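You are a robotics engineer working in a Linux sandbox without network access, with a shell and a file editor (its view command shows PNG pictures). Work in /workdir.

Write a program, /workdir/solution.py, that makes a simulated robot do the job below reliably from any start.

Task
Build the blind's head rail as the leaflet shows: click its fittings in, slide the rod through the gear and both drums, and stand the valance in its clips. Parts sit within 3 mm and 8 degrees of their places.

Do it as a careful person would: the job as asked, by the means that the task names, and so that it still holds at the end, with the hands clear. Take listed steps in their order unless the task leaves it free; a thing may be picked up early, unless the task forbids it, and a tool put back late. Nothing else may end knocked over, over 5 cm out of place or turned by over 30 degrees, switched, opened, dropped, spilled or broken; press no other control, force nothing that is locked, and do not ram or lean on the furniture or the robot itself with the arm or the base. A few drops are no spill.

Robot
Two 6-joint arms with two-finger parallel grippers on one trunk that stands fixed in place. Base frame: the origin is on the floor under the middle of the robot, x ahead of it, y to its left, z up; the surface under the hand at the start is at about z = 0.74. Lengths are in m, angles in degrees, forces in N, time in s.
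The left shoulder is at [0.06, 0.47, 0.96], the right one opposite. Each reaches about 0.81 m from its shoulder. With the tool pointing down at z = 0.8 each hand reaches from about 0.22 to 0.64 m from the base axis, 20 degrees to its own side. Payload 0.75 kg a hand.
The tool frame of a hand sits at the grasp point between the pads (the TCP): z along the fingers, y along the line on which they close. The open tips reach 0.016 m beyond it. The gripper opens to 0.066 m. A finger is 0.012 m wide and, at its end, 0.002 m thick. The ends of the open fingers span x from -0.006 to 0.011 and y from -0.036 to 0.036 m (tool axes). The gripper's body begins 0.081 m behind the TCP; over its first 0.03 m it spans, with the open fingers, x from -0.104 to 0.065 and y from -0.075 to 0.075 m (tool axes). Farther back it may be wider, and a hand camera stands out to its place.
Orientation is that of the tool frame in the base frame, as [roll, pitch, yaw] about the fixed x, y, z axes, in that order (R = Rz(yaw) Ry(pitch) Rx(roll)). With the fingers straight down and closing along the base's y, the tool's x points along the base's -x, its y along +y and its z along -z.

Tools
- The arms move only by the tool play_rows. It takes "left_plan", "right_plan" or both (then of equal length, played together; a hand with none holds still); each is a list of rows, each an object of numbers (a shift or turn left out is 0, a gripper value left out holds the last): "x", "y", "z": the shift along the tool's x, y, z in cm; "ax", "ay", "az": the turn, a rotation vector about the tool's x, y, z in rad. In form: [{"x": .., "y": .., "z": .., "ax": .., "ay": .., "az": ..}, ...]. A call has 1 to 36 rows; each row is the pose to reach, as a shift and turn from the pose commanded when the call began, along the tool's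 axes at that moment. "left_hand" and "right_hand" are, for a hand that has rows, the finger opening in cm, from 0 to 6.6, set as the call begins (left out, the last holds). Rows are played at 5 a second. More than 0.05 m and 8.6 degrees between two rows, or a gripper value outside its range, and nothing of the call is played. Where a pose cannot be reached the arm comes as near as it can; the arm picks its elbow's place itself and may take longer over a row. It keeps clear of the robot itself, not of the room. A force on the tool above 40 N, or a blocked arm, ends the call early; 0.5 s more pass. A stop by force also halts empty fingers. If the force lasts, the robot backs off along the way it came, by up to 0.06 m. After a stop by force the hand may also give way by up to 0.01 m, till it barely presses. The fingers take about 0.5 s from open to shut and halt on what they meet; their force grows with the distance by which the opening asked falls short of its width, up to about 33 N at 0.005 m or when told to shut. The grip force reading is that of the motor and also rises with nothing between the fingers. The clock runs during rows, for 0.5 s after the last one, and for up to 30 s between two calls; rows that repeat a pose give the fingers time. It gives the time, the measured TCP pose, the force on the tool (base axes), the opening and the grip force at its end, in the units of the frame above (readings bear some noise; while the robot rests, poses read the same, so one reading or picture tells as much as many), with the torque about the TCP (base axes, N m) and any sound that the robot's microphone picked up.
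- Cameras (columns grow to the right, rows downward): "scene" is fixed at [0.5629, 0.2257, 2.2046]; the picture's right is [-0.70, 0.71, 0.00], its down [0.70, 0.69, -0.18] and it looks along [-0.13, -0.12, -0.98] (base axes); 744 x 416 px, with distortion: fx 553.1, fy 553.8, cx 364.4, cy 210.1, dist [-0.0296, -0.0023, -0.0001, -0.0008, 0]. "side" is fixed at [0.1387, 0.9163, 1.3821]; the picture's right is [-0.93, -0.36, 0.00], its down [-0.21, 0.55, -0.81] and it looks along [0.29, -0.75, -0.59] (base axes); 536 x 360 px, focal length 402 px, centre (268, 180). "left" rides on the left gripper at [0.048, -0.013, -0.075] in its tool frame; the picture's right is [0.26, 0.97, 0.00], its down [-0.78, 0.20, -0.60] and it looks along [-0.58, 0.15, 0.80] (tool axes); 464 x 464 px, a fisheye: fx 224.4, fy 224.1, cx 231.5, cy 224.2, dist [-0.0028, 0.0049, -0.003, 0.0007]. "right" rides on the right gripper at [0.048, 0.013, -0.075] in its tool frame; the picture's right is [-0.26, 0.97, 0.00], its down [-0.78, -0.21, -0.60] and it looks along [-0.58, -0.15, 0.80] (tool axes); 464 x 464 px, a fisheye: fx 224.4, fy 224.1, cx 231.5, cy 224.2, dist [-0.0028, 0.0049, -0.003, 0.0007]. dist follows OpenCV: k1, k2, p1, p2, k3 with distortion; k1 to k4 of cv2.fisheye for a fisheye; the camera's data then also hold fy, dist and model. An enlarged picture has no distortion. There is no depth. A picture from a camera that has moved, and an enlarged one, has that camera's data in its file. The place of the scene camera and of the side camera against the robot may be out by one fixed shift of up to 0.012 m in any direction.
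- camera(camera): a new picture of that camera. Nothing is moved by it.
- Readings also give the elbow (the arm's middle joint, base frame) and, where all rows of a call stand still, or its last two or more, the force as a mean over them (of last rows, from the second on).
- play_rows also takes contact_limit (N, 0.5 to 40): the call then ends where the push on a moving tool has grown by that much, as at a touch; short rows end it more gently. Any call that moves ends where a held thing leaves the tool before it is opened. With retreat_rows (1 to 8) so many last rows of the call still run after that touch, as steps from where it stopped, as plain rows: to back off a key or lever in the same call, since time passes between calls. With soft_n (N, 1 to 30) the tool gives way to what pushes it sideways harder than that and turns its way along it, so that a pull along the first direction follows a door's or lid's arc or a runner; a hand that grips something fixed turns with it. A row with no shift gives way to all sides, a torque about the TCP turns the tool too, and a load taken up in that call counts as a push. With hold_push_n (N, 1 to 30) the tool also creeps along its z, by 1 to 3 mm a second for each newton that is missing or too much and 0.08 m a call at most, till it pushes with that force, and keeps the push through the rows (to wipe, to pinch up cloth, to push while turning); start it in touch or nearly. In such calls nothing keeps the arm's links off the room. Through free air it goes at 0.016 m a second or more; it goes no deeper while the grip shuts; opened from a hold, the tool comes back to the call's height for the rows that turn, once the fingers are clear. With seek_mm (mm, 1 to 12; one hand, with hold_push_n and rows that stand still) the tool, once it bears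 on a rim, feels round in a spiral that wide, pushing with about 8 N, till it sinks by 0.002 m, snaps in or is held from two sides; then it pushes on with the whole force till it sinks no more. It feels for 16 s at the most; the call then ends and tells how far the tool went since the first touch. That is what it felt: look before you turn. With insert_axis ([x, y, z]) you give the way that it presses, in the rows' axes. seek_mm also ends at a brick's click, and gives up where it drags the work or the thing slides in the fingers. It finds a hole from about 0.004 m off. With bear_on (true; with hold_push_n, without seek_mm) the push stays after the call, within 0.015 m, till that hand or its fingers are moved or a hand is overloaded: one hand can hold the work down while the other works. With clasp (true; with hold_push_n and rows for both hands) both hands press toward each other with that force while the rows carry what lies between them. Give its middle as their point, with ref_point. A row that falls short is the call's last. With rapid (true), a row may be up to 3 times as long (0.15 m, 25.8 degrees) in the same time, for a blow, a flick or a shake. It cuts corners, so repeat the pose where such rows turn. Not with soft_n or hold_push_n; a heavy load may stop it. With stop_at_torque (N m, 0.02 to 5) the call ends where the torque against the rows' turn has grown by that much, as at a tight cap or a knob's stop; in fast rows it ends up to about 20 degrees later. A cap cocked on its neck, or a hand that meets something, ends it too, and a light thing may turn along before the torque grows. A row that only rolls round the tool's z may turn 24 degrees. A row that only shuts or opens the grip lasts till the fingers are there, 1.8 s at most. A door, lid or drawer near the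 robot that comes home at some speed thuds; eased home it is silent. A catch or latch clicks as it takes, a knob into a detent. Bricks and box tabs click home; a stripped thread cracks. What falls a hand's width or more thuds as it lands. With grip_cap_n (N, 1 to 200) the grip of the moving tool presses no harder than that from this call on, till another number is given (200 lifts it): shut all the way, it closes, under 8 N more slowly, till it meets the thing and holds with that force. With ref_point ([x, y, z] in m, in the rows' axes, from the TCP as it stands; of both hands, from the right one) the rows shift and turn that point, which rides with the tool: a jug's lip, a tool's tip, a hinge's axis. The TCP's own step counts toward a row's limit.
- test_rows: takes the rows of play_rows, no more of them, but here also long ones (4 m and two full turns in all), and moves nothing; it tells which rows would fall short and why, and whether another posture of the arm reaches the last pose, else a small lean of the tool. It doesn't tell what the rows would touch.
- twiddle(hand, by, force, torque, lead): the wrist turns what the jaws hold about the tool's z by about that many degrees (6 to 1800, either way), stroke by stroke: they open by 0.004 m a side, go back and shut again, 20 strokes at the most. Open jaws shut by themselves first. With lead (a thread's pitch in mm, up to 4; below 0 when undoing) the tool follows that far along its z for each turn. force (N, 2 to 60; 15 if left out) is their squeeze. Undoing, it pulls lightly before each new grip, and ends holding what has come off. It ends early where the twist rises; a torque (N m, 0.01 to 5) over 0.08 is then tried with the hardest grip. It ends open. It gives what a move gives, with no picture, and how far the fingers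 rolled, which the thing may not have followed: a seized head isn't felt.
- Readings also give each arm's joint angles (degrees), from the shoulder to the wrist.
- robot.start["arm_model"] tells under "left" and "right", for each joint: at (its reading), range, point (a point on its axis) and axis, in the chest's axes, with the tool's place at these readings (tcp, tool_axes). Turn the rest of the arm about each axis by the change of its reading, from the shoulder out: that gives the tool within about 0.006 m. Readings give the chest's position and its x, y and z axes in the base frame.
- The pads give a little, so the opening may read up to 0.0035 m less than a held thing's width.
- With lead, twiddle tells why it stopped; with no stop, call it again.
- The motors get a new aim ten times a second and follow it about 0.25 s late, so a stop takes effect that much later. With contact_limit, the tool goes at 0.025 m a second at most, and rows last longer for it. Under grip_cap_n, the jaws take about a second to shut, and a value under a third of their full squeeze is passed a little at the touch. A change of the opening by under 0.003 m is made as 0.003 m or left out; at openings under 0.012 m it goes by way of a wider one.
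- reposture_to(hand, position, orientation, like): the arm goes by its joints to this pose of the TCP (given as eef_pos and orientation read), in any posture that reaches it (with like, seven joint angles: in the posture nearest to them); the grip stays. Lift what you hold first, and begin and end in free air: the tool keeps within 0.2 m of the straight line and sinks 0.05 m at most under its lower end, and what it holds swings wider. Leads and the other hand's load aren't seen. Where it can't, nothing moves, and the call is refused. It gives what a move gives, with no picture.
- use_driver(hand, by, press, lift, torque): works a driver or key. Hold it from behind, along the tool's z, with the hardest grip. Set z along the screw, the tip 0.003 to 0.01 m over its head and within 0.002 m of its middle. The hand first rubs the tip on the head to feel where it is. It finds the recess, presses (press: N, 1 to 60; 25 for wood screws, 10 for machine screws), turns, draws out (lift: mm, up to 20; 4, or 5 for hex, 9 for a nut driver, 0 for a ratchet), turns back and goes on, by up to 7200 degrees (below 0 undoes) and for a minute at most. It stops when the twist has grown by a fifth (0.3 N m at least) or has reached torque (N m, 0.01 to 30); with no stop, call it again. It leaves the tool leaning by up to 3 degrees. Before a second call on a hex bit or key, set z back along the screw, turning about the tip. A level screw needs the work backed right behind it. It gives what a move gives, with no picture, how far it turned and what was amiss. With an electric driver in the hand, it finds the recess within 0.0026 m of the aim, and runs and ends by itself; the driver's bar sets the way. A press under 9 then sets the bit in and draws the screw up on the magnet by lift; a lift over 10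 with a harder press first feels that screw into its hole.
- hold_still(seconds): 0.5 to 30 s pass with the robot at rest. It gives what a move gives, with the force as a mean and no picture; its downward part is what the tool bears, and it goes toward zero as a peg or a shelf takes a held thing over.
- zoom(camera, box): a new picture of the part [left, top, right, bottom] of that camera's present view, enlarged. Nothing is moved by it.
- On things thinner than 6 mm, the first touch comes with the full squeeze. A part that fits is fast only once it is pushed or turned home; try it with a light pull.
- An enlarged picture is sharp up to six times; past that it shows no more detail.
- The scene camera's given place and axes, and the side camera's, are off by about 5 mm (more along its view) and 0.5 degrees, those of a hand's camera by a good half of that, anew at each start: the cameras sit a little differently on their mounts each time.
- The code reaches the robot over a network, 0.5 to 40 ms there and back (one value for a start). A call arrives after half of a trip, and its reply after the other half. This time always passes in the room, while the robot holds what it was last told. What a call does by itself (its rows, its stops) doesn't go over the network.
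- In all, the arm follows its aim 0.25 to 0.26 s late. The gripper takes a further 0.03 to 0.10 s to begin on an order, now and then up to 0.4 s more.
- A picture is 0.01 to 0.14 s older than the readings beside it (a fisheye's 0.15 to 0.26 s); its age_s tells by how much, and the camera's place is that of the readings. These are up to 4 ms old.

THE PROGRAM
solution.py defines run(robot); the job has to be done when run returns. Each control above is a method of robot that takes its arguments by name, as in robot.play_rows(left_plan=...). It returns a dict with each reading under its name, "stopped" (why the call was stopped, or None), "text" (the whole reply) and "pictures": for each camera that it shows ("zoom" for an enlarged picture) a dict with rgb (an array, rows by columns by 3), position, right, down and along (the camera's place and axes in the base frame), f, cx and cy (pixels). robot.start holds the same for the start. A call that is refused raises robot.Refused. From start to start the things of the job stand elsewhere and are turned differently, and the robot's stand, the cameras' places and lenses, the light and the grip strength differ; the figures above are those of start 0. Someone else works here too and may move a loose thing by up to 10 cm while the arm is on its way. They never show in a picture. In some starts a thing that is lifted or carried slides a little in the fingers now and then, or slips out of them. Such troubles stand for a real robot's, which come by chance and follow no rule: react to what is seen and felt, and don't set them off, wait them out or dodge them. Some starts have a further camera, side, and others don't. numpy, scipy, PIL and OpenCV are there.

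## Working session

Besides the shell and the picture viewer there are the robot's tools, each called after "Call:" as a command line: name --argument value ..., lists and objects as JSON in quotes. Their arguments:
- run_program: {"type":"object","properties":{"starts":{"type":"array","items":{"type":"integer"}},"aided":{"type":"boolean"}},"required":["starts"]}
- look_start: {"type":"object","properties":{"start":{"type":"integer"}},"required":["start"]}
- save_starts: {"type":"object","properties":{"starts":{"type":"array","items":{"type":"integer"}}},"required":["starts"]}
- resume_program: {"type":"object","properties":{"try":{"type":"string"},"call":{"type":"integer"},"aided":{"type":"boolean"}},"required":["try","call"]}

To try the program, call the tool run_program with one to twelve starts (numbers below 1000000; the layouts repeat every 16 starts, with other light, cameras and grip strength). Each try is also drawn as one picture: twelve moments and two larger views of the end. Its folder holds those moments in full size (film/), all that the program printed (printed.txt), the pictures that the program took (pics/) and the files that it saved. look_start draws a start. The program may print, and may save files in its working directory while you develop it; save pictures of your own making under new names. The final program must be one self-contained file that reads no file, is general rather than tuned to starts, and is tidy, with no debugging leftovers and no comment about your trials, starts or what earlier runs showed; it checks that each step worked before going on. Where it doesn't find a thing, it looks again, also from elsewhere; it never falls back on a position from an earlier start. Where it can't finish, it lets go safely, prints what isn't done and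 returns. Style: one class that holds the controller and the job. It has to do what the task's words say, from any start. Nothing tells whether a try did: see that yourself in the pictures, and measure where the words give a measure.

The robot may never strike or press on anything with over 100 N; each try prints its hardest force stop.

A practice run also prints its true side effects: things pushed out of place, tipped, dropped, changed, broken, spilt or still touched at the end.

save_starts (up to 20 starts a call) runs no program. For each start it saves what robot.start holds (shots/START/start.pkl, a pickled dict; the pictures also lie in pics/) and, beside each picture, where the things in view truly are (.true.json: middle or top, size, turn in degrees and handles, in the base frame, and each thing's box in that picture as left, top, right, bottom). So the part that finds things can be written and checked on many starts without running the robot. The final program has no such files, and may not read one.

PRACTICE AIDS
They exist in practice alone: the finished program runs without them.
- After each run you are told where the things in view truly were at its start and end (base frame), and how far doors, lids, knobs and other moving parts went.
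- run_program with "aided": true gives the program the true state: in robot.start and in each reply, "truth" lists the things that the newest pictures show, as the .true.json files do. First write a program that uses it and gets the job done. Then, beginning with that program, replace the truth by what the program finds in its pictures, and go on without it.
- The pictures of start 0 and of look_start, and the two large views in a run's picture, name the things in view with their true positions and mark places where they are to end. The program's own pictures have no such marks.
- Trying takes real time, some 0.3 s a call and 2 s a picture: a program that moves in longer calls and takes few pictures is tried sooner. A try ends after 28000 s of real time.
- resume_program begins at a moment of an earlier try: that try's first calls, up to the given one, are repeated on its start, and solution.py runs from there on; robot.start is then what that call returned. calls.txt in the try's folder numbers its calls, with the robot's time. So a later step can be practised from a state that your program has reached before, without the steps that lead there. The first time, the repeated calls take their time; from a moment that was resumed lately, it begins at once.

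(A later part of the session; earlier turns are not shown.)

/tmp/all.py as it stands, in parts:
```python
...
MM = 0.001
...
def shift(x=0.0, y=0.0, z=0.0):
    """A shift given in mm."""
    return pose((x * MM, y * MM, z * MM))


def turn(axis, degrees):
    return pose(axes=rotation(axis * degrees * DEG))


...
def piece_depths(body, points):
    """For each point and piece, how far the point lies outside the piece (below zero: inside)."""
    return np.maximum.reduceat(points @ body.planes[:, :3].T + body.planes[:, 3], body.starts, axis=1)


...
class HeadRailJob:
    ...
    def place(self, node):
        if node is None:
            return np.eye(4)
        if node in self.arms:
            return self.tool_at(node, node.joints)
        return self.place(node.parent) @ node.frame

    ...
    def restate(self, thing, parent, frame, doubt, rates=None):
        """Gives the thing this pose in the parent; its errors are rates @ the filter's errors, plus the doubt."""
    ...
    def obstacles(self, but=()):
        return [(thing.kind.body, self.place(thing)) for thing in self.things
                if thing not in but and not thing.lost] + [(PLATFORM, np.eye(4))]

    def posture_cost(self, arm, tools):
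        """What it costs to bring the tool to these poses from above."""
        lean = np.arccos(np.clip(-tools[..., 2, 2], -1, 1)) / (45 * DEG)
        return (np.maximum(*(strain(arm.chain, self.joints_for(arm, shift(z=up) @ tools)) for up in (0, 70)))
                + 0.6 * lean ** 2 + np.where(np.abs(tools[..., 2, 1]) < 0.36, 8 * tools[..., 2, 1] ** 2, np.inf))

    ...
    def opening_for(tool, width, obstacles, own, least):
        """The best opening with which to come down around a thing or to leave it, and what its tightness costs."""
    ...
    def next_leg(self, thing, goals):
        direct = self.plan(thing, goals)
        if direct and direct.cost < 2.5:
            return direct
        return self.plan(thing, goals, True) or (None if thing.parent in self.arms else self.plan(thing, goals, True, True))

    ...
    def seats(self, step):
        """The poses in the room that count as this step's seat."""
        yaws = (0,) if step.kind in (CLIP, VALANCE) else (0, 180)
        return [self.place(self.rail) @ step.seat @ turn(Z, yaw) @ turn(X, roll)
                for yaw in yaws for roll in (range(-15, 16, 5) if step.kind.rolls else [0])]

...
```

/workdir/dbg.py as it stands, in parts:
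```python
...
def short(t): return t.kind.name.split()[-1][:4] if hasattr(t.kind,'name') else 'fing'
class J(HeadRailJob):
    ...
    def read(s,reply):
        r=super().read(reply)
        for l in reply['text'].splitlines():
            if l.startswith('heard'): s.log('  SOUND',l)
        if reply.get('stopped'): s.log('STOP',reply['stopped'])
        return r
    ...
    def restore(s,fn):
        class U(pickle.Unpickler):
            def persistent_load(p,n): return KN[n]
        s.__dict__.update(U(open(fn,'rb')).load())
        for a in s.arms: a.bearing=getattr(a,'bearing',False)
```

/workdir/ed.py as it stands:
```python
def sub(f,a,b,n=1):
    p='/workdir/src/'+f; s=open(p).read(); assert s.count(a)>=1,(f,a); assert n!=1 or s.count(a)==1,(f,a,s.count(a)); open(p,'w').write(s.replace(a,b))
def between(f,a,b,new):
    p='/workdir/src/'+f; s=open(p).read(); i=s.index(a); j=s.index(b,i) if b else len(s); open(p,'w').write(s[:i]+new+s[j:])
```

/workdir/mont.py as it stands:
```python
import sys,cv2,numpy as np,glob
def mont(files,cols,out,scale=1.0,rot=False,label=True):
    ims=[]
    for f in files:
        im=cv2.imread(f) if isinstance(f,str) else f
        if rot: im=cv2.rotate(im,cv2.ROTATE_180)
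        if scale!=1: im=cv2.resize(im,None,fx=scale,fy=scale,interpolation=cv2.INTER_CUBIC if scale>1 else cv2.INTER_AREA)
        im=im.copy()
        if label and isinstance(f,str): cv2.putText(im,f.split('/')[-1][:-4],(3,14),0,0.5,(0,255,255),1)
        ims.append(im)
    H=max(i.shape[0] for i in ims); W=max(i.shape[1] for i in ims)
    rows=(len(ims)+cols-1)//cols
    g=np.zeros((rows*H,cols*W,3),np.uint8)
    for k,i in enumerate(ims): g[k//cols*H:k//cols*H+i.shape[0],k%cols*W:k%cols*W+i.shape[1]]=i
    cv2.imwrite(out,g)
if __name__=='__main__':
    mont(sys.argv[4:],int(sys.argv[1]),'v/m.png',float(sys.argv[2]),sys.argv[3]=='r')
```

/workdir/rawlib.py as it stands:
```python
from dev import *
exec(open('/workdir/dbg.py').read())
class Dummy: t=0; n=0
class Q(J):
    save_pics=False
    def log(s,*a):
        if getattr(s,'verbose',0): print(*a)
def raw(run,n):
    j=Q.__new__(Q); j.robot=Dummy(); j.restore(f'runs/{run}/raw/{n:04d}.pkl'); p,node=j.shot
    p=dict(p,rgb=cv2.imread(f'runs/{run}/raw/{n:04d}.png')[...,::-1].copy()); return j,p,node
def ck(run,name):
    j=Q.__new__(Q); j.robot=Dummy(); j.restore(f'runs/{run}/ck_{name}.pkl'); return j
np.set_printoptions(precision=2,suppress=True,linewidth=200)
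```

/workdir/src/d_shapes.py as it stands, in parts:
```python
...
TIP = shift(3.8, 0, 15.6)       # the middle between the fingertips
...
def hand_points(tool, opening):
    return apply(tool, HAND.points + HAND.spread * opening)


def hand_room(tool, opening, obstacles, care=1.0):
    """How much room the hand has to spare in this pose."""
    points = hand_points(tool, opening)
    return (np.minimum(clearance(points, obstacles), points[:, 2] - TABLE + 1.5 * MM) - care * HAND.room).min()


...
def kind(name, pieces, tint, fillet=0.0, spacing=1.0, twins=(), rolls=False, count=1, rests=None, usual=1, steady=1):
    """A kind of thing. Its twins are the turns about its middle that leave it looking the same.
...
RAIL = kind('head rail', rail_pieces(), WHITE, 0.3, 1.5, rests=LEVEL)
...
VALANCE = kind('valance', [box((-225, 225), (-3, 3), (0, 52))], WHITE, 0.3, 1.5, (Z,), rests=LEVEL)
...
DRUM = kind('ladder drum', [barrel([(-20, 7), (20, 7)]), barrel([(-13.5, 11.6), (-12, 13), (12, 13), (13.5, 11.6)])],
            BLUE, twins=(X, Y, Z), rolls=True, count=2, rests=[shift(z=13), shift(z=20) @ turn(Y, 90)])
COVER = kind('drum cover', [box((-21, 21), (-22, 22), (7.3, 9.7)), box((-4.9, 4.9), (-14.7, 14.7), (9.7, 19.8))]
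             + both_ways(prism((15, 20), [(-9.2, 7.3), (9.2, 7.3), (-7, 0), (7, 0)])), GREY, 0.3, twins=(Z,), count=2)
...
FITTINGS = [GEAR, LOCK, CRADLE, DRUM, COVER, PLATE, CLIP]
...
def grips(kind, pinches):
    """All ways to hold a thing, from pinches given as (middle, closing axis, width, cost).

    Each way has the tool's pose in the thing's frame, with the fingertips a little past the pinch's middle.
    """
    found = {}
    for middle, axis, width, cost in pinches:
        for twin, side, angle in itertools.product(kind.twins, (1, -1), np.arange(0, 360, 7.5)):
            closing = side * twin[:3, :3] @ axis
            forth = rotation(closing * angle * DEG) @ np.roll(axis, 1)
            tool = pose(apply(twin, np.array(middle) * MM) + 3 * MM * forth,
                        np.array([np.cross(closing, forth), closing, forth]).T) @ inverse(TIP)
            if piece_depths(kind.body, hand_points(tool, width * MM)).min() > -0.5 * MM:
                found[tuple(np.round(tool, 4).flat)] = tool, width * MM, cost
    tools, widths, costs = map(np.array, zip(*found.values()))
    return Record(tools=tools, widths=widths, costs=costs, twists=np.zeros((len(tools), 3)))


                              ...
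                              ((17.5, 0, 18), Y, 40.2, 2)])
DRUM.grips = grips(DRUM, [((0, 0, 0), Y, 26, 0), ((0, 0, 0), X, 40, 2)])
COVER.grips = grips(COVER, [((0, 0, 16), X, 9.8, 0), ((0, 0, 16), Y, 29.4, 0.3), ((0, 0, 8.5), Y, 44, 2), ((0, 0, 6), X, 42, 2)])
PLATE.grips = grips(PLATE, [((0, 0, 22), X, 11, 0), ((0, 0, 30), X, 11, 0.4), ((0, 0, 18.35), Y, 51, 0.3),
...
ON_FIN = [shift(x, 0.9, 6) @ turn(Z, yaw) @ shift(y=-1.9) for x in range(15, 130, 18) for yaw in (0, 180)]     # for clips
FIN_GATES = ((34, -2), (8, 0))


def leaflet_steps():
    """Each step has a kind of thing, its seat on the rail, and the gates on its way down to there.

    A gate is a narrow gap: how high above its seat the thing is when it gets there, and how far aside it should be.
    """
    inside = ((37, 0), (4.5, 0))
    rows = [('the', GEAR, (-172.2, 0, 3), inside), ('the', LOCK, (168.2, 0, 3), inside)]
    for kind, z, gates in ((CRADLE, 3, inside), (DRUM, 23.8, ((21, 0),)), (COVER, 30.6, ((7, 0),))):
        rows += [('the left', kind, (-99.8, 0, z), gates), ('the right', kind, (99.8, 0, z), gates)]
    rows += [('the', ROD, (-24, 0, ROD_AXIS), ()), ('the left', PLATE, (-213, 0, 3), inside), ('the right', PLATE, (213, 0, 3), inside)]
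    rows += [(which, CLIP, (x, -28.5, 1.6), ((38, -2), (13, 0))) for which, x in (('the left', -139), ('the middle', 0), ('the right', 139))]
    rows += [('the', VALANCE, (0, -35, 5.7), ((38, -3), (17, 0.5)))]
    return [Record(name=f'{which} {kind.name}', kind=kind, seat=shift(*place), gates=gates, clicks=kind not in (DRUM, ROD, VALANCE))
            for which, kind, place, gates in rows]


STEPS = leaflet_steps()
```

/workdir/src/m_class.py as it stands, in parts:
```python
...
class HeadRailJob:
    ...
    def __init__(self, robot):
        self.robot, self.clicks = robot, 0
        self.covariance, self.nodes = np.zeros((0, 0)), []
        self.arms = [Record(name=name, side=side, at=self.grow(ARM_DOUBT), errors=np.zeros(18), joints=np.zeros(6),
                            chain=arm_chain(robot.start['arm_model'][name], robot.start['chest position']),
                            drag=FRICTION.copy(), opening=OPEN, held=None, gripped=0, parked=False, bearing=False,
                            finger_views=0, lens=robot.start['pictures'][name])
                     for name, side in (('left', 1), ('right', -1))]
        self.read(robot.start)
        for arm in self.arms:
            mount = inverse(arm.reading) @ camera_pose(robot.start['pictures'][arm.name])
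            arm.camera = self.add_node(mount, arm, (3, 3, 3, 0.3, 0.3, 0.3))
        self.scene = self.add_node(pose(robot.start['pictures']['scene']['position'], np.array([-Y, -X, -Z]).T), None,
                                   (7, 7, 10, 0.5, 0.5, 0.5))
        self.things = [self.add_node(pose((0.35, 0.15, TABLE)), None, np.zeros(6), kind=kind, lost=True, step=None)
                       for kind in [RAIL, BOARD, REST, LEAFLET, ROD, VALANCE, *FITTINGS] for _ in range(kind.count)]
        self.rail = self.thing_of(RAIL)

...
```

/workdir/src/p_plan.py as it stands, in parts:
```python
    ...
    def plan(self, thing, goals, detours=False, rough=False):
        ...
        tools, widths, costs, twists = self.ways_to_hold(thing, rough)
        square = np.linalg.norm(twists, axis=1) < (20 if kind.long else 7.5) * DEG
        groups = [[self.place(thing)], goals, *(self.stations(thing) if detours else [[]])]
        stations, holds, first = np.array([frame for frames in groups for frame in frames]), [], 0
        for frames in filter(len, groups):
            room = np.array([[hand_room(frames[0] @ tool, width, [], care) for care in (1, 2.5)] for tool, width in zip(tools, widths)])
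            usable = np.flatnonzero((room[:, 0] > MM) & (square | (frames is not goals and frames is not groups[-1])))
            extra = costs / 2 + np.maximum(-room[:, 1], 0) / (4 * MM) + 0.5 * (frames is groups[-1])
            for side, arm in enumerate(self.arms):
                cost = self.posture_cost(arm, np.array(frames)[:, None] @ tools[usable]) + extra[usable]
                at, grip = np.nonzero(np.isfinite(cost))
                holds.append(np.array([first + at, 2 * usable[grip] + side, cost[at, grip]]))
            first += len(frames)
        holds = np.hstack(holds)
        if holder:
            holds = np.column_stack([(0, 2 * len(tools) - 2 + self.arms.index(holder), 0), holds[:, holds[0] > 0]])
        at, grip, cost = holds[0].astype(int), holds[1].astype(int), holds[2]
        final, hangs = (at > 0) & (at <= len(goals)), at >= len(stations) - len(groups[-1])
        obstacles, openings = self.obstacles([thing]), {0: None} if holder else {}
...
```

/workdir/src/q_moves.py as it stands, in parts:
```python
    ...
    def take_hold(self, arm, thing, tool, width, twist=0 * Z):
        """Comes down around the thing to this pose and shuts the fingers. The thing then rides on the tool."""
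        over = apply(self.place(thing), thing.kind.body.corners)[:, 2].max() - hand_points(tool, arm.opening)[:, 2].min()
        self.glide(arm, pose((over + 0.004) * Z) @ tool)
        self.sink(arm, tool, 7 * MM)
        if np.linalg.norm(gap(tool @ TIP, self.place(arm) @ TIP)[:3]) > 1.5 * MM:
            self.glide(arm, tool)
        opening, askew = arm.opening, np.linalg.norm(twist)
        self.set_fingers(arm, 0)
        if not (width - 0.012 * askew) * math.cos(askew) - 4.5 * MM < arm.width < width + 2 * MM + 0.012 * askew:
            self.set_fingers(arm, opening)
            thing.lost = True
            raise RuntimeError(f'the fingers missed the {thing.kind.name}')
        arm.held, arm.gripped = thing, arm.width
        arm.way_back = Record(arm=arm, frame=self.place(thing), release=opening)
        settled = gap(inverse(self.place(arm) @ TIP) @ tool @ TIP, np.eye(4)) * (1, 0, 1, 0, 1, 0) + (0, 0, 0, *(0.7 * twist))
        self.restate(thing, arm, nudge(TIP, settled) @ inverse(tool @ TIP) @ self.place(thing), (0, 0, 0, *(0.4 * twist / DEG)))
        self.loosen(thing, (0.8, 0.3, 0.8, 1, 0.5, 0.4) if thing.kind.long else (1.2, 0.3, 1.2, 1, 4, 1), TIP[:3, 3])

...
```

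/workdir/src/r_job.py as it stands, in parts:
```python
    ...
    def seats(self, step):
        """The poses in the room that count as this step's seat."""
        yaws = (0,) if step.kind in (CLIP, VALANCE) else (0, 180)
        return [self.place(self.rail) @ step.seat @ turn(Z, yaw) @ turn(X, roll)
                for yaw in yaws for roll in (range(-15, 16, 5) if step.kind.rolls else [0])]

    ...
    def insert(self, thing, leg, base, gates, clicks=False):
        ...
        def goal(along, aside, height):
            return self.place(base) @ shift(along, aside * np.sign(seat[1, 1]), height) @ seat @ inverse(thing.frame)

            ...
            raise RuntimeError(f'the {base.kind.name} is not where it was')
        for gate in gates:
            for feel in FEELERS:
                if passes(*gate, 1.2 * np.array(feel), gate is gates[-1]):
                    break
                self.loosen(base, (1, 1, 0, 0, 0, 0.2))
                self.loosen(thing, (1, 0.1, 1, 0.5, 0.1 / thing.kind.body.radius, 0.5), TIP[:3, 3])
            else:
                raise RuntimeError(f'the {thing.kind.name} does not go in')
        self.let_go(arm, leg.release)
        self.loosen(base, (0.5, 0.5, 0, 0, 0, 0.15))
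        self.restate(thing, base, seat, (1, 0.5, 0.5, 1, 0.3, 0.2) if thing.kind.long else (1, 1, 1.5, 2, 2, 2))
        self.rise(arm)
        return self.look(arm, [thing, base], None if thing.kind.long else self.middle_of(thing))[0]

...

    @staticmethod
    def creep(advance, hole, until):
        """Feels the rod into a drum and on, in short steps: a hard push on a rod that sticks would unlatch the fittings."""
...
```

```bash
cd /workdir && grep -h "RAIL" runs/024_start*/log.txt | head -30; python3 - <<'E'
from ed import *
sub('d_shapes.py',"DRUM.grips = grips(DRUM, [((0, 0, 0), Y, 26, 0), ((0, 0, 0), X, 40, 2)])","DRUM.grips = grips(DRUM, [((0, 0, 0), Y, 26, 0), ((4.5, 0, 0), Y, 26, 0.5), ((0, 0, 0), X, 40, 2)])")
E
cat > h12.py <<'E'
from rawlib import *
import time
j=ck('024_start48','s4')
step=STEPS[5]
t=[t for t in j.things if t.kind is DRUM and t.step is None][0]
G=DRUM.grips
f=j.seats(step)[3]
obs=j.obstacles([t])
for k in range(len(G.tools)):
    T=f@G.tools[k]
    if T[2,2]<-0.85 and G.widths[k]<0.03 and T[1,2]>=-0.01:
        print(k,T[:3,2],(T@TIP)[:3,3]/MM,j.posture_cost(j.arms[1],T),j.opening_for(T,G.widths[k],obs,(DRUM.body,f),3*MM),[(short(o),round(hand_room(T,G.widths[k],[(o.kind.body,j.place(o))])/MM,1),round(hand_room(T,G.widths[k]+0.0035,[(o.kind.body,j.place(o))])/MM,1)) for o in j.things if o is not t and hand_room(T,G.widths[k],[(o.kind.body,j.place(o))])<0.004])
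t0=time.time(); leg=j.next_leg(t,j.seats(step)); print(leg and (leg.arm.name,leg.cost,leg.legs), time.time()-t0)
E
python3 h12.py | sed 's/np.float64//g'
```

```text
 107.1 c39 RAIL at [512.  104.8 740. ]
 138.9 c51 RAIL now [504.6  74.8 740. ]
 106.5 c40 RAIL at [435.9  77.  740. ]
 106.5 c40 RAIL now [435.9  77.  740. ]
 107.7 c39 RAIL at [515.1 246.4 740. ]
 107.7 c39 RAIL now [515.1 246.4 740. ]
 109.2 c41 RAIL at [422.2  59.8 740.1]
 109.2 c41 RAIL now [422.2  59.8 740.1]
 107.1 c38 RAIL at [516.8 159.7 740.1]
 141.0 c52 RAIL now [517.2 197.6 740. ]
 108.7 c40 RAIL at [412.1 262.5 740. ]
 108.7 c40 RAIL now [412.1 262.5 740. ]
 112.1 c41 RAIL at [518.5  62.1 739.9]
 144.9 c54 RAIL now [521.6  26.  739.9]
 108.5 c38 RAIL at [418.  262.8 740. ]
 108.5 c38 RAIL now [418.  262.8 740. ]
 111.2 c39 RAIL at [465.2 101.7 740. ]
 146.7 c54 RAIL now [465.3  69.1 740. ]
 110.3 c40 RAIL at [415.5 107.9 740.1]
 110.3 c40 RAIL now [415.5 107.9 740.1]
 108.7 c37 RAIL at [533.8  62.9 740.1]
 142.5 c51 RAIL now [535.5  27.4 740.1]
 110.6 c40 RAIL at [515.   54.4 740. ]
 147.0 c56 RAIL now [510.1  31.9 740. ]
24 [-0. -0. -1.] [505.19 -20.82 760.99] inf ((0.8195596740362321), (0.029500000000000002)) [('rail', (3.0), (1.2)), ('crad', (2.2), (2.3))]
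25 [-0.    0.13 -0.99] [505.19 -20.43 761.02] inf ((1.2860629310472924), (0.029500000000000002)) [('rail', (2.9), (1.2)), ('crad', (0.5), (0.5))]
26 [-0.    0.26 -0.97] [505.19 -20.04 761.1 ] 1.529419046263175 (inf, (0.026000000000000002)) [('rail', (1.1), (0.5)), ('crad', (-1.6), (-1.6))]
27 [-0.    0.38 -0.92] [505.19 -19.67 761.22] 0.6196839107289507 (inf, (0.026000000000000002)) [('rail', (0.8), (-0.7)), ('crad', (-1.7), (-1.7))]
28 [-0.    0.5  -0.87] [505.19 -19.32 761.39] 0.5759060989556913 (inf, (0.026000000000000002)) [('rail', (-0.9), (-0.7)), ('crad', (-2.5), (-2.5))]
68 [-0.    0.5  -0.87] [505.19 -19.32 761.39] 0.6072726353307718 (inf, (0.026000000000000002)) [('rail', (-0.4), (-0.6)), ('crad', (-2.3), (-2.2))]
69 [-0.    0.38 -0.92] [505.19 -19.67 761.22] 0.6927020073371623 (inf, (0.026000000000000002)) [('rail', (1.1), (-0.7)), ('crad', (-1.7), (-1.7))]
70 [-0.    0.26 -0.97] [505.19 -20.04 761.1 ] inf (inf, (0.026000000000000002)) [('rail', (1.4), (1.2)), ('crad', (-0.1), (-0.1))]
71 [-0.    0.13 -0.99] [505.19 -20.43 761.02] inf ((0.8442501798788259), (0.029500000000000002)) [('rail', (3.0), (1.2)), ('crad', (1.8), (1.7))]
72 [-0. -0. -1.] [505.19 -20.82 760.99] inf ((0.819559674036234), (0.029500000000000002)) [('rail', (3.0), (1.2)), ('crad', (2.5), (2.5))]
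120 [-0. -0. -1.] [505.18 -25.32 760.99] inf (inf, (0.026000000000000002)) [('rail', (3.0), (1.2)), ('crad', (-1.5), (-1.5))]
121 [-0.    0.13 -0.99] [505.18 -24.93 761.02] inf (inf, (0.026000000000000002)) [('rail', (2.9), (1.2)), ('crad', (-2.2), (-2.2))]
122 [-0.    0.26 -0.97] [505.18 -24.54 761.1 ] 1.0955735525114079 (inf, (0.026000000000000002)) [('rail', (1.1), (0.5)), ('crad', (-2.4), (-2.3))]
123 [-0.    0.38 -0.92] [505.18 -24.17 761.22] 0.5685401742404854 (inf, (0.026000000000000002)) [('rail', (-0.9), (-0.7)), ('crad', (-1.9), (-1.9))]
124 [-0.    0.5  -0.87] [505.18 -23.82 761.4 ] 0.5434723715336359 (inf, (0.026000000000000002)) [('rail', (-0.9), (-0.7)), ('crad', (-2.2), (-2.2))]
164 [-0.    0.5  -0.87] [505.18 -23.82 761.4 ] 0.5711832581037377 (inf, (0.026000000000000002)) [('rail', (-0.4), (-0.7)), ('crad', (-2.2), (-2.2))]
165 [-0.    0.38 -0.92] [505.18 -24.17 761.22] 0.6325969965209319 (inf, (0.026000000000000002)) [('rail', (1.1), (-0.7)), ('crad', (-2.2), (-2.1))]
166 [-0.    0.26 -0.97] [505.18 -24.54 761.1 ] inf (inf, (0.026000000000000002)) [('rail', (1.4), (1.2)), ('crad', (-2.4), (-2.3))]
167 [-0.    0.13 -0.99] [505.18 -24.93 761.02] inf (inf, (0.026000000000000002)) [('rail', (3.0), (1.2)), ('crad', (-1.3), (-1.3))]
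168 [-0. -0. -1.] [505.18 -25.32 760.99] inf (inf, (0.026000000000000002)) [('rail', (3.0), (1.2)), ('crad', (0.3), (0.3))]
216 [-0. -0. -1.] [505.2  -16.32 760.99] inf ((0.8195596740362637), (0.029500000000000002)) [('rail', (3.0), (1.2)), ('crad', (1.4), (1.5))]
217 [-0.    0.13 -0.99] [505.2  -15.93 761.02] inf ((0.8426864506715869), (0.029500000000000002)) [('rail', (2.9), (1.2)), ('crad', (3.1), (3.1))]
218 [-0.    0.26 -0.97] [505.2  -15.54 761.09] inf ((1.278184861033244), (0.029500000000000002)) [('rail', (1.1), (0.5)), ('crad', (1.4), (1.4))]
219 [-0.    0.38 -0.92] [505.2  -15.17 761.22] 0.676920618719085 (inf, (0.026000000000000002)) [('rail', (0.8), (-0.7)), ('crad', (-0.8), (-0.8))]
220 [-0.    0.5  -0.87] [505.2  -14.82 761.39] 0.6115127869235182 (inf, (0.026000000000000002)) [('rail', (-0.9), (-0.7)), ('crad', (-1.3), (-1.4))]
260 [-0.    0.5  -0.87] [505.2  -14.82 761.39] 0.6470381216048685 (inf, (0.026000000000000002)) [('rail', (-0.4), (-0.7)), ('crad', (-1.4), (-1.4))]
261 [-0.    0.38 -0.92] [505.2  -15.17 761.22] 0.7606691166539904 (inf, (0.026000000000000002)) [('rail', (1.1), (-0.7)), ('crad', (0.8), (0.8))]
262 [-0.    0.26 -0.97] [505.2  -15.54 761.09] inf ((0.8515065820533227), (0.029500000000000002)) [('rail', (1.4), (1.2)), ('crad', (2.7), (2.7))]
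263 [-0.    0.13 -0.99] [505.2  -15.93 761.02] inf ((1.0840916181996871), (0.029500000000000002)) [('rail', (3.0), (1.2)), ('crad', (0.8), (0.8))]
264 [-0. -0. -1.] [505.2  -16.32 760.99] inf (inf, (0.026000000000000002)) [('rail', (3.0), (1.2)), ('crad', (-1.0), (-0.9))]
None 7.526994943618774
```

```bash
cd /workdir && python3 - <<'E'
from ed import *
sub('d_shapes.py',"(DRUM, 23.8, ((21, 0),))","(DRUM, 23.8, ((16, 0),))")
sub('d_shapes.py',"FIN_GATES = ((34, -2), (8, 0))\n","FIN_GATES = ((34, -2), (8, 0))\nDRUM_DROP = 5                   # a drum is let go this far above its seat, which leaves the fingers more room\n")
sub('r_job.py',"""        return [self.place(self.rail) @ step.seat @ turn(Z, yaw) @ turn(X, roll)
""","""        return [self.place(self.rail) @ shift(z=DRUM_DROP * (step.kind is DRUM)) @ step.seat @ turn(Z, yaw) @ turn(X, roll)
""")
sub('r_job.py',"""        self.restate(thing, base, seat, (1, 0.5""","""        seat = shift(z=-DRUM_DROP * (thing.kind is DRUM)) @ seat
        self.restate(thing, base, seat, (1, 0.5""")
E
python3 h12.py | sed 's/np.float64//g' | grep -v " inf (" 
```

```text
26 [-0.    0.26 -0.97] [505.2  -20.04 766.1 ] 1.4522504735307566 (inf, (0.026000000000000002)) [('rail', (3.0), (2.0)), ('crad', (0.1), (0.1))]
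27 [-0.    0.38 -0.92] [505.2  -19.67 766.22] 0.5894477213586754 (inf, (0.026000000000000002)) [('rail', (2.8), (1.2)), ('crad', (-1.7), (-1.7))]
28 [-0.    0.5  -0.87] [505.2  -19.32 766.39] 0.5494227535896304 (inf, (0.026000000000000002)) [('rail', (0.4), (-0.1)), ('crad', (-2.5), (-2.5))]
68 [-0.    0.5  -0.87] [505.2  -19.32 766.39] 0.580023558148627 (inf, (0.026000000000000002)) [('rail', (1.7), (1.2)), ('crad', (-0.4), (-0.5))]
69 [-0.    0.38 -0.92] [505.2  -19.67 766.22] 0.6609681013870439 ((1.1734552680789643), (0.032)) [('rail', (3.0), (1.2)), ('crad', (0.5), (0.5))]
122 [-0.    0.26 -0.97] [505.19 -24.54 766.1 ] 0.9490157472537745 (inf, (0.026000000000000002)) [('rail', (2.9), (2.0)), ('crad', (-2.4), (-2.4))]
123 [-0.    0.38 -0.92] [505.19 -24.17 766.22] 0.5398769757700715 (inf, (0.026000000000000002)) [('rail', (1.1), (0.9)), ('crad', (-1.9), (-1.9))]
124 [-0.    0.5  -0.87] [505.19 -23.82 766.4 ] 0.5183606233691805 (inf, (0.026000000000000002)) [('rail', (0.8), (-0.1)), ('crad', (-2.2), (-2.2))]
164 [-0.    0.5  -0.87] [505.19 -23.82 766.4 ] 0.5453510136639107 (inf, (0.026000000000000002)) [('rail', (1.7), (1.2)), ('crad', (-2.2), (-2.2))]
165 [-0.    0.38 -0.92] [505.19 -24.17 766.22] 0.6025129973206036 (inf, (0.026000000000000002)) [('rail', (3.0), (1.2)), ('crad', (-2.2), (-2.2))]
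219 [-0.    0.38 -0.92] [505.21 -15.17 766.22] 0.6450341235533413 ((0.9701762350989832), (0.029500000000000002)) [('rail', (2.8), (1.2)), ('crad', (1.0), (1.1))]
220 [-0.    0.5  -0.87] [505.21 -14.82 766.39] 0.583607645389475 (inf, (0.026000000000000002)) [('rail', (1.1), (-0.1)), ('crad', (-1.2), (-1.2))]
260 [-0.    0.5  -0.87] [505.21 -14.82 766.39] 0.6183167940295167 ((0.8912081634287535), (0.029500000000000002)) [('rail', (1.7), (1.2)), ('crad', (1.3), (1.2))]
261 [-0.    0.38 -0.92] [505.21 -15.17 766.22] 0.7271956654795603 ((0.8792969656794796), (0.029500000000000002)) [('rail', (3.0), (1.2)), ('crad', (2.6), (2.6))]
('right', (1.9584860878143082), 1) 0.44240570068359375
```

```bash
cd /workdir && grep -n "" runs/024_start55/log.txt | sed -n 168,225p | cut -c1-200
```

```text
168: 460.1 c236   seated True [99.1 -0.1 24.1] [-0.5 -0.   0.6]
169: 460.1 c236   offset [-0.7 -0.1  0.3] [-0.5 -0.   0.6]
170: 460.1 c236 CHECKPOINT s5 rail [419.4 261.8 740.1]
171: 460.1 c236 PICK cove left w29 o45 tw0 legs1 cost1.1 [337.1 -66.5 749.9] z [-0.2 -1.3 -9.9]
172: 469.8 c239   look57 cove86[-0.3  0.4  0.4] plat85[-0.2  0.5  0.3] plat74 rail56
173: 477.2 c244   sink 4 [ 0.5  0.3 11.7] -> [-0.7  1.5 -2.9  0.4  0.1  0.2] 0.72
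174: 479.8 c246   fingers 0.0 -> 29.0
175: 482.7 c248   look58 cove63[ 0.   0.3 -0.6]
176: 482.7 c248   in hand [-0.  -0.1 -1.4 -0.1 -0.9 -0.7]
177: 482.7 c248 INSERT cove on rail release39 z [-0.  -1.5 -9.9]
178: 488.1 c250   look59 rail78[-0.2 -0.3 -0.2] cove68[ 0.1  0.1 -0.2] rest68 boar83 rod78
179: 490.7 c252   look60 cove57[-0.  -0.1  0.2] rail75[-0.2  0.4  0.4] rest71 gear49 rod86
180: 496.6 c256   sink 4 [-1.8  0.4 11.1] -> [-0.8  0.6  2.  -0.3  0.1 -0.1] 0.68
181: 496.6 c256   offset [-0.6 -0.9  1. ] [-0.1 -0.3 -0.1]
182: 498.5 c257   SOUND heard: snap
183: 499.5 c258   bear -22.0 [-0.8 -0.1 -1.2  0.  -0.1  0. ]
184: 500.8 c259   fingers 39.0 -> 38.8
185: 502.8 c261   look61 cove77[-2.3  2.1 -0.6] rail79[-1.5  1.  -0.2] rest72 gear43 rod87
186: 502.8 c261   seated True [-100.9   -0.3   29.9] [-1.   0.2 -0.1]
187: 502.8 c261 CHECKPOINT s6 rail [418.5 262.1 740.1]
188: 502.8 c261 PICK cove right w29 o45 tw0 legs2 cost5.5 [615.6 -30.1 749.9] z [ 3.9  5.9 -7.1]
189: 520.4 c265   look62 cove80[-1.5  0.3 -1. ]
190: 527.6 c270   sink 4 [-0.7 -1.3 11.6] -> [-1.3 -1.  -2.3 -0.7 -0.4  0.2] 0.59
191: 530.3 c272   fingers 0.0 -> 43.0
192: 532.0 c273   fingers 45.4 -> 45.1
193: 532.0 c273 TROUBLE the fingers missed the drum cover
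194: 536.0 c275 INSPECT cove [615.2 -30.  740. ]
195: 543.4 c278   look63 rail55[-2.1 -0.5 -0.9] lock51[-1.6 -0.5 -0.8] plat60
196: 543.4 c280   NOTE cove [615.2 -30.1 749.9] -> [616.6 -30.9 749.9] up [-0.  0.  1.] f0.64 c0.49 m4.9
197: 543.4 c281   look64 cove65[ 0.2  0.2 -0.1]
198: 543.4 c281   -> True
199: 543.4 c281 PICK cove right w29 o45 tw0 legs2 cost5.5 [616.8 -30.6 749.9] z [ 4.   5.9 -7.1]
200: 553.3 c283   look65 cove80[-2.1  0.1 -0.2]
201: 560.5 c288   sink 4 [-0.1 -2.7 10.9] -> [-0.1 -0.7 -1.2  0.1 -0.3  0.2] 0.57
202: 562.3 c289   fingers 0.0 -> 38.1
203: 563.6 c290   fingers 45.4 -> 45.1
204: 563.6 c290 TROUBLE the fingers missed the drum cover
205: 567.7 c292 INSPECT cove [616.  -30.8 740. ]
206: 575.2 c294   look66 rail53[-2.6 -1.6 -1.8] lock50[-2.1 -1.7 -1.3] plat60
207: 575.2 c296   NOTE cove [616.1 -30.6 749.9] -> [617.3 -29.9 749.9] up [-0.  0.  1.] f0.65 c0.51 m5.0
208: 575.2 c297   look67 cove64[1.3 1.6 0.3]
209: 575.2 c297   -> True
210: 575.2 c297 PICK cove right w29 o45 tw0 legs2 cost5.6 [618.5 -28.3 749.9] z [ 4.1  5.8 -7.1]
211: 584.1 c300   look68 cove81[-3.4 -1.9 -0.1]
212: 588.0 c302   sink 1 [-0.8 -0.7 11. ] -> [-1.  -0.1 -1.8 -0.   0.1  0.3] 0.42
213: 590.6 c304   fingers 0.0 -> 43.0
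214: 592.6 c305   fingers 45.4 -> 45.8
215: 592.6 c305 TROUBLE the fingers missed the drum cover
216: 596.7 c307 INSPECT cove [616.4 -29.6 740. ]
217: 605.0 c310   look69 rail58[0.5 1.1 1. ] lock54[0.  1.1 0.7] plat70
218: 605.0 c312   NOTE cove [616.5 -29.5 750. ] -> [616.2 -30.2 749.9] up [-0.  0.  1.] f0.64 c0.48 m5.0
219: 605.0 c313   look70 cove66[ 0.2  0.1 -0.1]
220: 605.0 c313   -> True
221: 605.0 c313 PICK cove right w29 o45 tw0 legs2 cost5.3 [616.4 -30.1 749.9] z [ 4.   5.8 -7.1]
222: 613.9 c316   look71 cove81[-0.9 -0.4 -0.4]
223: 621.0 c321   sink 4 [-0.  -1.7 14. ] -> [-0.9 -0.4 -1.8  0.2  0.1  0.3] 0.55
224: 624.1 c323   fingers 0.0 -> 43.0
225: 626.1 c324   fingers 45.4 -> 45.1
```

```bash
cd /workdir && python3 - <<'E'
from ed import *
sub('d_shapes.py',"""            if piece_depths(kind.body, hand_points(tool, width * MM)).min() > -0.5 * MM:
                found[tuple(np.round(tool, 4).flat)] = tool, width * MM, cost
""","""            points = hand_points(tool, width * MM)
            if piece_depths(kind.body, points).min() > -0.5 * MM:
                strays = [points + 2.5 * MM * way for way in (*np.eye(3), *-np.eye(3)) if not way @ axis]
                snags = piece_depths(kind.body, np.vstack(strays)).min() < -0.5 * MM
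                found[tuple(np.round(tool, 4).flat)] = tool, width * MM, cost + 2 * snags
""")
sub('d_shapes.py',"""    Each way has the tool's pose in the thing's frame, with the fingertips a little past the pinch's middle.
""","""    Each way has the tool's pose in the thing's frame, with the fingertips a little past the pinch's middle.
    It costs more if a finger that strays a little would snag on the thing.
""")
sub('d_shapes.py',"""COVER.grips = grips(COVER, [((0, 0, 16), X, 9.8, 0), ((0, 0, 16), Y, 29.4, 0.3), ((0, 0, 8.5), Y, 44, 2), ((0, 0, 6), X, 42, 2)])""",
"""COVER.grips = grips(COVER, [((0, 0, 16), X, 9.8, 0), ((0, 0, 16), Y, 29.4, 0.3), ((0, 0, 18), X, 9.8, 0.8), ((0, 0, 18), Y, 29.4, 1),
                            ((0, 0, 8.5), Y, 44, 1.5), ((0, 0, 6), X, 42, 2)])""")
sub('p_plan.py',"""    @staticmethod
    def opening_for(""","""    def ill_luck(self, tools):
        \"\"\"What it costs to bring the tool to poses like those in which something has gone wrong.\"\"\"
        return sum(2.0 * (np.abs((tools - tool) @ TIP * (1, 1, 1, 30)).max((-1, -2)) < 0.2) for tool in self.mishaps)

    @staticmethod
    def opening_for(""")
sub('p_plan.py',"""            for side, arm in enumerate(self.arms):
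                cost = self.posture_cost(arm, np.array(frames)[:, None] @ tools[usable]) + extra[usable]
""","""            poses = np.array(frames)[:, None] @ tools[usable]
            for side, arm in enumerate(self.arms):
                cost = self.posture_cost(arm, poses) + self.ill_luck(poses) + extra[usable]
""")
sub('m_class.py',"self.robot, self.clicks = robot, 0","self.robot, self.clicks, self.mishaps = robot, 0, []")
sub('q_moves.py',"""            thing.lost = True
            raise RuntimeError(f'the fingers missed""","""            self.mishaps.append(tool)
            thing.lost = True
            raise RuntimeError(f'the fingers missed""")
sub('r_job.py',"""            else:
                raise RuntimeError(f'the {thing.kind.name} does not go in')""","""            else:
                self.mishaps.append(goal(0, 0, 0))
                raise RuntimeError(f'the {thing.kind.name} does not go in')""")
s=open('dbg.py').read()
s=s.replace("        for a in s.arms: a.bearing=getattr(a,'bearing',False)","        for a in s.arms: a.bearing=getattr(a,'bearing',False)\n        s.mishaps=getattr(s,'mishaps',[])")
open('dbg.py','w').write(s)
E
cat > h12.py <<'E'
from rawlib import *
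import time,collections
for k in FITTINGS+[VALANCE,RAIL]:
    print(k.name,len(k.grips.tools),sorted(collections.Counter(zip(np.round(k.grips.widths/MM,1).tolist(),np.round(k.grips.costs,2).tolist())).items()))
j=ck('024_start55','s6')
step=STEPS[7]
t=[t for t in j.things if t.kind is COVER and t.step is None][0]
for n in range(4):
    t0=time.time(); leg=j.next_leg(t,j.seats(step)); print(leg and (leg.arm.name,leg.cost,leg.legs,leg.width,(leg.grip@TIP)[:3,3]/MM,leg.grip[:3,2]), time.time()-t0)
    j.mishaps.append(j.place(t)@leg.grip)
E
python3 h12.py | sed 's/np.float64//g'; cat g3.py
```

```text
tilt gear 244 [((26.0, 0.0), 96), ((26.0, 0.6), 96), ((45.6, 0.0), 46), ((45.6, 2.0), 6)]
cord lock 288 [((32.0, 0.0), 96), ((32.0, 0.4), 96), ((50.0, 1.0), 96)]
drum cradle 604 [((40.0, 0.0), 96), ((40.0, 0.7), 192), ((40.0, 1.2), 192), ((40.2, 2.0), 112), ((40.2, 4.0), 12)]
ladder drum 384 [((26.0, 0.0), 96), ((26.0, 0.5), 192), ((40.0, 2.0), 96)]
drum cover 366 [((9.8, 0.0), 6), ((9.8, 0.8), 28), ((9.8, 2.0), 34), ((9.8, 2.8), 16), ((29.4, 0.3), 8), ((29.4, 1.0), 28), ((29.4, 2.3), 32), ((29.4, 3.0), 22), ((42.0, 2.0), 96), ((44.0, 1.5), 96)]
end plate 974 [((11.0, 0.0), 192), ((11.0, 0.4), 192), ((36.7, 0.5), 110), ((51.0, 0.0), 384), ((51.0, 0.3), 96)]
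valance clip 390 [((9.4, 0.0), 62), ((9.4, 0.3), 132), ((9.4, 2.0), 14), ((9.4, 2.3), 14), ((13.1, 1.0), 60), ((13.1, 3.0), 12), ((42.0, 2.0), 96)]
valance 250 [((6.0, 0.0), 50), ((6.0, 0.5), 100), ((6.0, 1.0), 100)]
head rail 228 [((2.4, 0.5), 64), ((2.4, 1.0), 62), ((2.4, 1.5), 64), ((2.4, 2.5), 12), ((2.4, 3.0), 12), ((2.4, 3.5), 14)]
('right', (5.316666976802697), 2, (0.0294), array([-2.12,  0.  , 15.88]), array([-0.71,  0.  , -0.71])) 1.5868477821350098
('right', (5.49491887425918), 2, (0.0294), array([-2.12,  0.  , 15.88]), array([-0.71,  0.  , -0.71])) 1.5932848453521729
('right', (5.839154249749978), 2, (0.044), array([-2.38,  0.  ,  6.67]), array([-0.79,  0.  , -0.61])) 1.5145127773284912
('right', (7.316666976802697), 2, (0.0294), array([-2.12,  0.  , 15.88]), array([-0.71,  0.  , -0.71])) 1.6308832168579102
from g1 import *
for s in map(int,sys.argv[1:]):
    j=make(s); txt=[]; rail=j.place(j.rail)
    for st in STEPS[:8]+STEPS[9:11]:
        c=[t for t in j.things if t.kind is st.kind and t.step is None]
        ways=[(t,j.next_leg(t,j.seats(st))) for t in c]; t,p=min(ways,key=lambda w:w[1].cost if w[1] else 99)
        d=min(np.linalg.norm((apply(rail,st.seat[:3,3])-a.chain.shoulder)[:2]) for a in j.arms)
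        txt.append(st.kind.name.split()[-1][:3]+f'{d*100:.0f} '+desc(j,t,p))
        j.restate(t,j.rail,st.seat,np.ones(6)); t.step=st
    print(s,' '.join(txt),flush=True)
```

```bash
cd /workdir && cat g1.py; cat g2.py; cat dev.py; ls shots | head -50
```

```text
from f13 import *
def desc(j,t,p):
    if p is None: return 'NONE'
    T=j.place(t)@p.grip; U=p.frame@p.grip
    return f"{p.arm.name[0]}{p.legs}{'H' if p.hangs else ''}{'T%.0f'%(np.linalg.norm(p.twist)/DEG) if p.twist.any() else ''}:{p.cost:.1f}(w{p.width/MM:.0f},{np.arccos(-T[2,2])/DEG:.0f}>{np.arccos(-U[2,2])/DEG:.0f})"
def diag(j,t,frames,least):
    k=t.kind; ob=j.obstacles([t]); out=[]
    for arm in j.arms:
        n=0; ok=[]
        for F in frames:
            c=j.posture_cost(arm,F@k.grips.tools)
            for g in np.flatnonzero(np.isfinite(c)):
                if hand_room(F@k.grips.tools[g],k.grips.widths[g],[])<MM: continue
                n+=1
                if np.isfinite(j.opening_for(F@k.grips.tools[g],k.grips.widths[g],ob,(k.body,F),least)[0]): ok.append((round(k.grips.widths[g]/MM),round(np.arccos(-(F@k.grips.tools[g])[2,2])/DEG)))
        out.append(f'{arm.name[0]} reach{n} free{len(ok)} {sorted(set(ok))[:4]}')
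    return ' | '.join(out)
def make(s):
    L,j,pic=setup(s); j.rail=[t for t in j.things if t.kind is RAIL][0]
    for t in j.things: t.step=None
    j.table_marks=np.vstack([apply(j.place(t),t.kind.body.corners) for t in j.things]); return j
if __name__=='__main__':
  for s in map(int,sys.argv[1:]):
    j=make(s); txt=[]; t0=time.time(); extra=[]; m=j.rail_move()
    if m is not None:
        p=j.plan(j.rail,[pose(m)@j.place(j.rail)]); txt.append(f'RAIL{m[:2]/MM} {desc(j,j.rail,p)}')
        if p: j.rail.frame=p.frame
    for st in STEPS:
        c=[t for t in j.things if t.kind is st.kind and t.step is None]
        if not c: continue
        if st.kind is ROD: t=c[0]
        else:
            for again in (0,1):
                t1=time.time(); ways=[(t,j.next_leg(t,j.seats(st))) for t in c]; t,p=min(ways,key=lambda w:w[1].cost if w[1] else 99)
                if p is None and st.kind is CLIP and not again:
                    v=j.thing_of(VALANCE); q=j.next_leg(v,j.standing_places(v)); txt.append('ASIDE '+desc(j,v,q))
                    if q: j.restate(v,None,q.frame,np.ones(6)); txt.append(f'{q.frame[:2,3]/MM} {math.atan2(q.frame[1,0],q.frame[0,0])/DEG:.0f}'); continue
                break
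            if p is None or p.cost>4.5 or st.kind in (CLIP,VALANCE): txt.append(st.kind.name.split()[-1][:3]+' '+desc(j,t,p)+(f' {time.time()-t1:.0f}s' if time.time()-t1>12 else ''))
            if p is None:
                extra.append(f'   {st.name}: goal {diag(j,t,j.seats(st),3*MM)}  spots {len(j.free_spots(t))}')
                for u in c: extra.append(f'       from {j.middle_of(u)[:2]/MM} {diag(j,u,[j.place(u)],5*MM)}')
        j.restate(t,j.rail,st.seat,np.ones(6)); t.step=st
    print(s,round(time.time()-t0),' '.join(txt),*['\n'+e for e in extra],flush=True)
from g1 import *
def upto(s,n):
    j=make(s); m=j.rail_move()
    if m is not None: j.rail.frame=pose(m)@j.rail.frame
    for st in STEPS[:n]:
        c=[t for t in j.things if t.kind is st.kind and t.step is None]; c.sort(key=lambda t:j.middle_of(t)[0]); t=c[0]; j.restate(t,j.rail,st.seat,np.ones(6)); t.step=st
    st=STEPS[n]; return j,st,[t for t in j.things if t.kind is st.kind and t.step is None][0]
if __name__=='__main__':
  for s,n in((28,1),(27,3),(18,10),(22,13)):
    j,st,t=upto(s,n); print(s,st.name,j.middle_of(t),j.place(t)[:3,:3].round(2).tolist())
    print(' spots',(j.free_spots(t)[:,:2]*100).round().astype(int).tolist())
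    for u in j.things:
        if u is not t and u.step is None and (u.kind in FITTINGS or u.kind is VALANCE): u.lost=True
    t0=time.time(); print(' ghost',desc(j,t,j.next_leg(t,j.seats(st))),time.time()-t0)
    if n>=10:
        tools,widths,costs,tw=j.ways_to_hold(t,True); F=j.place(t); ob=j.obstacles([t]); rows=[]
        for k in range(len(t.kind.grips.tools),len(tools)):
            T=F@tools[k]; o=min(widths[k]+0.016,OPEN); rows.append((widths[k]/MM,np.linalg.norm(tw[k])/DEG,np.arccos(-T[2,2])/DEG,hand_room(T,widths[k],[])/MM,hand_room(T,o,ob)/MM,min(hand_room(shift(z=up)@T,o,[(t.kind.body,F)]) for up in(0,8,16))/MM))
        print(np.unique(np.array(rows).round(1),axis=0)[:22])
import os
os.environ.setdefault('OMP_NUM_THREADS','1'); os.environ.setdefault('OPENBLAS_NUM_THREADS','1')
import glob,json,pickle,sys,time
import mk
open('/tmp/all.py','w').write(mk.source())
exec(compile(mk.source(),'/tmp/all.py','exec'))
from mont import mont
from truth import truth
np.set_printoptions(precision=2,suppress=True,linewidth=200)
def load(f):
    p=json.load(open(f[:-4]+'.json')); p={k:(np.array(v) if isinstance(v,list) else v) for k,v in p.items()}; p['rgb']=cv2.imread(f)[...,::-1].copy(); p['file']=f; return p
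def overlay(pic,items,count=None,scale=2,gamma=0.75,crop=None,fit=None):
    im=(255*(pic['rgb'][...,::-1]/255.)**gamma).astype(np.uint8); im=cv2.resize(im,None,fx=scale,fy=scale,interpolation=cv2.INTER_CUBIC)
    cols=[(0,255,0),(0,0,255),(255,0,255),(0,255,255),(255,255,0)]; allp=[]
    for k in range(count or len(items)):
        e=edge_samples(pic,items,k,2.5,1500)
        px=(project(pic,apply(items[k][1],e.points))+0.5)*scale-0.5; allp.append(px)
        for u,v in px: cv2.circle(im,(int(u*16),int(v*16)),8,cols[k%5],-1,cv2.LINE_AA,4)
    if crop and len(allp[0]):
        c=(allp[0].min(0)+allp[0].max(0))/2; im=cv2.getRectSubPix(im,(crop,crop),(float(round(c[0])),float(round(c[1]))))
    return im
def spread6(t,r): return np.diag([t*MM]*3+[r*DEG]*3)
0
1
10
11
12
13
14
15
2
3
4
5
6
7
8
9
```

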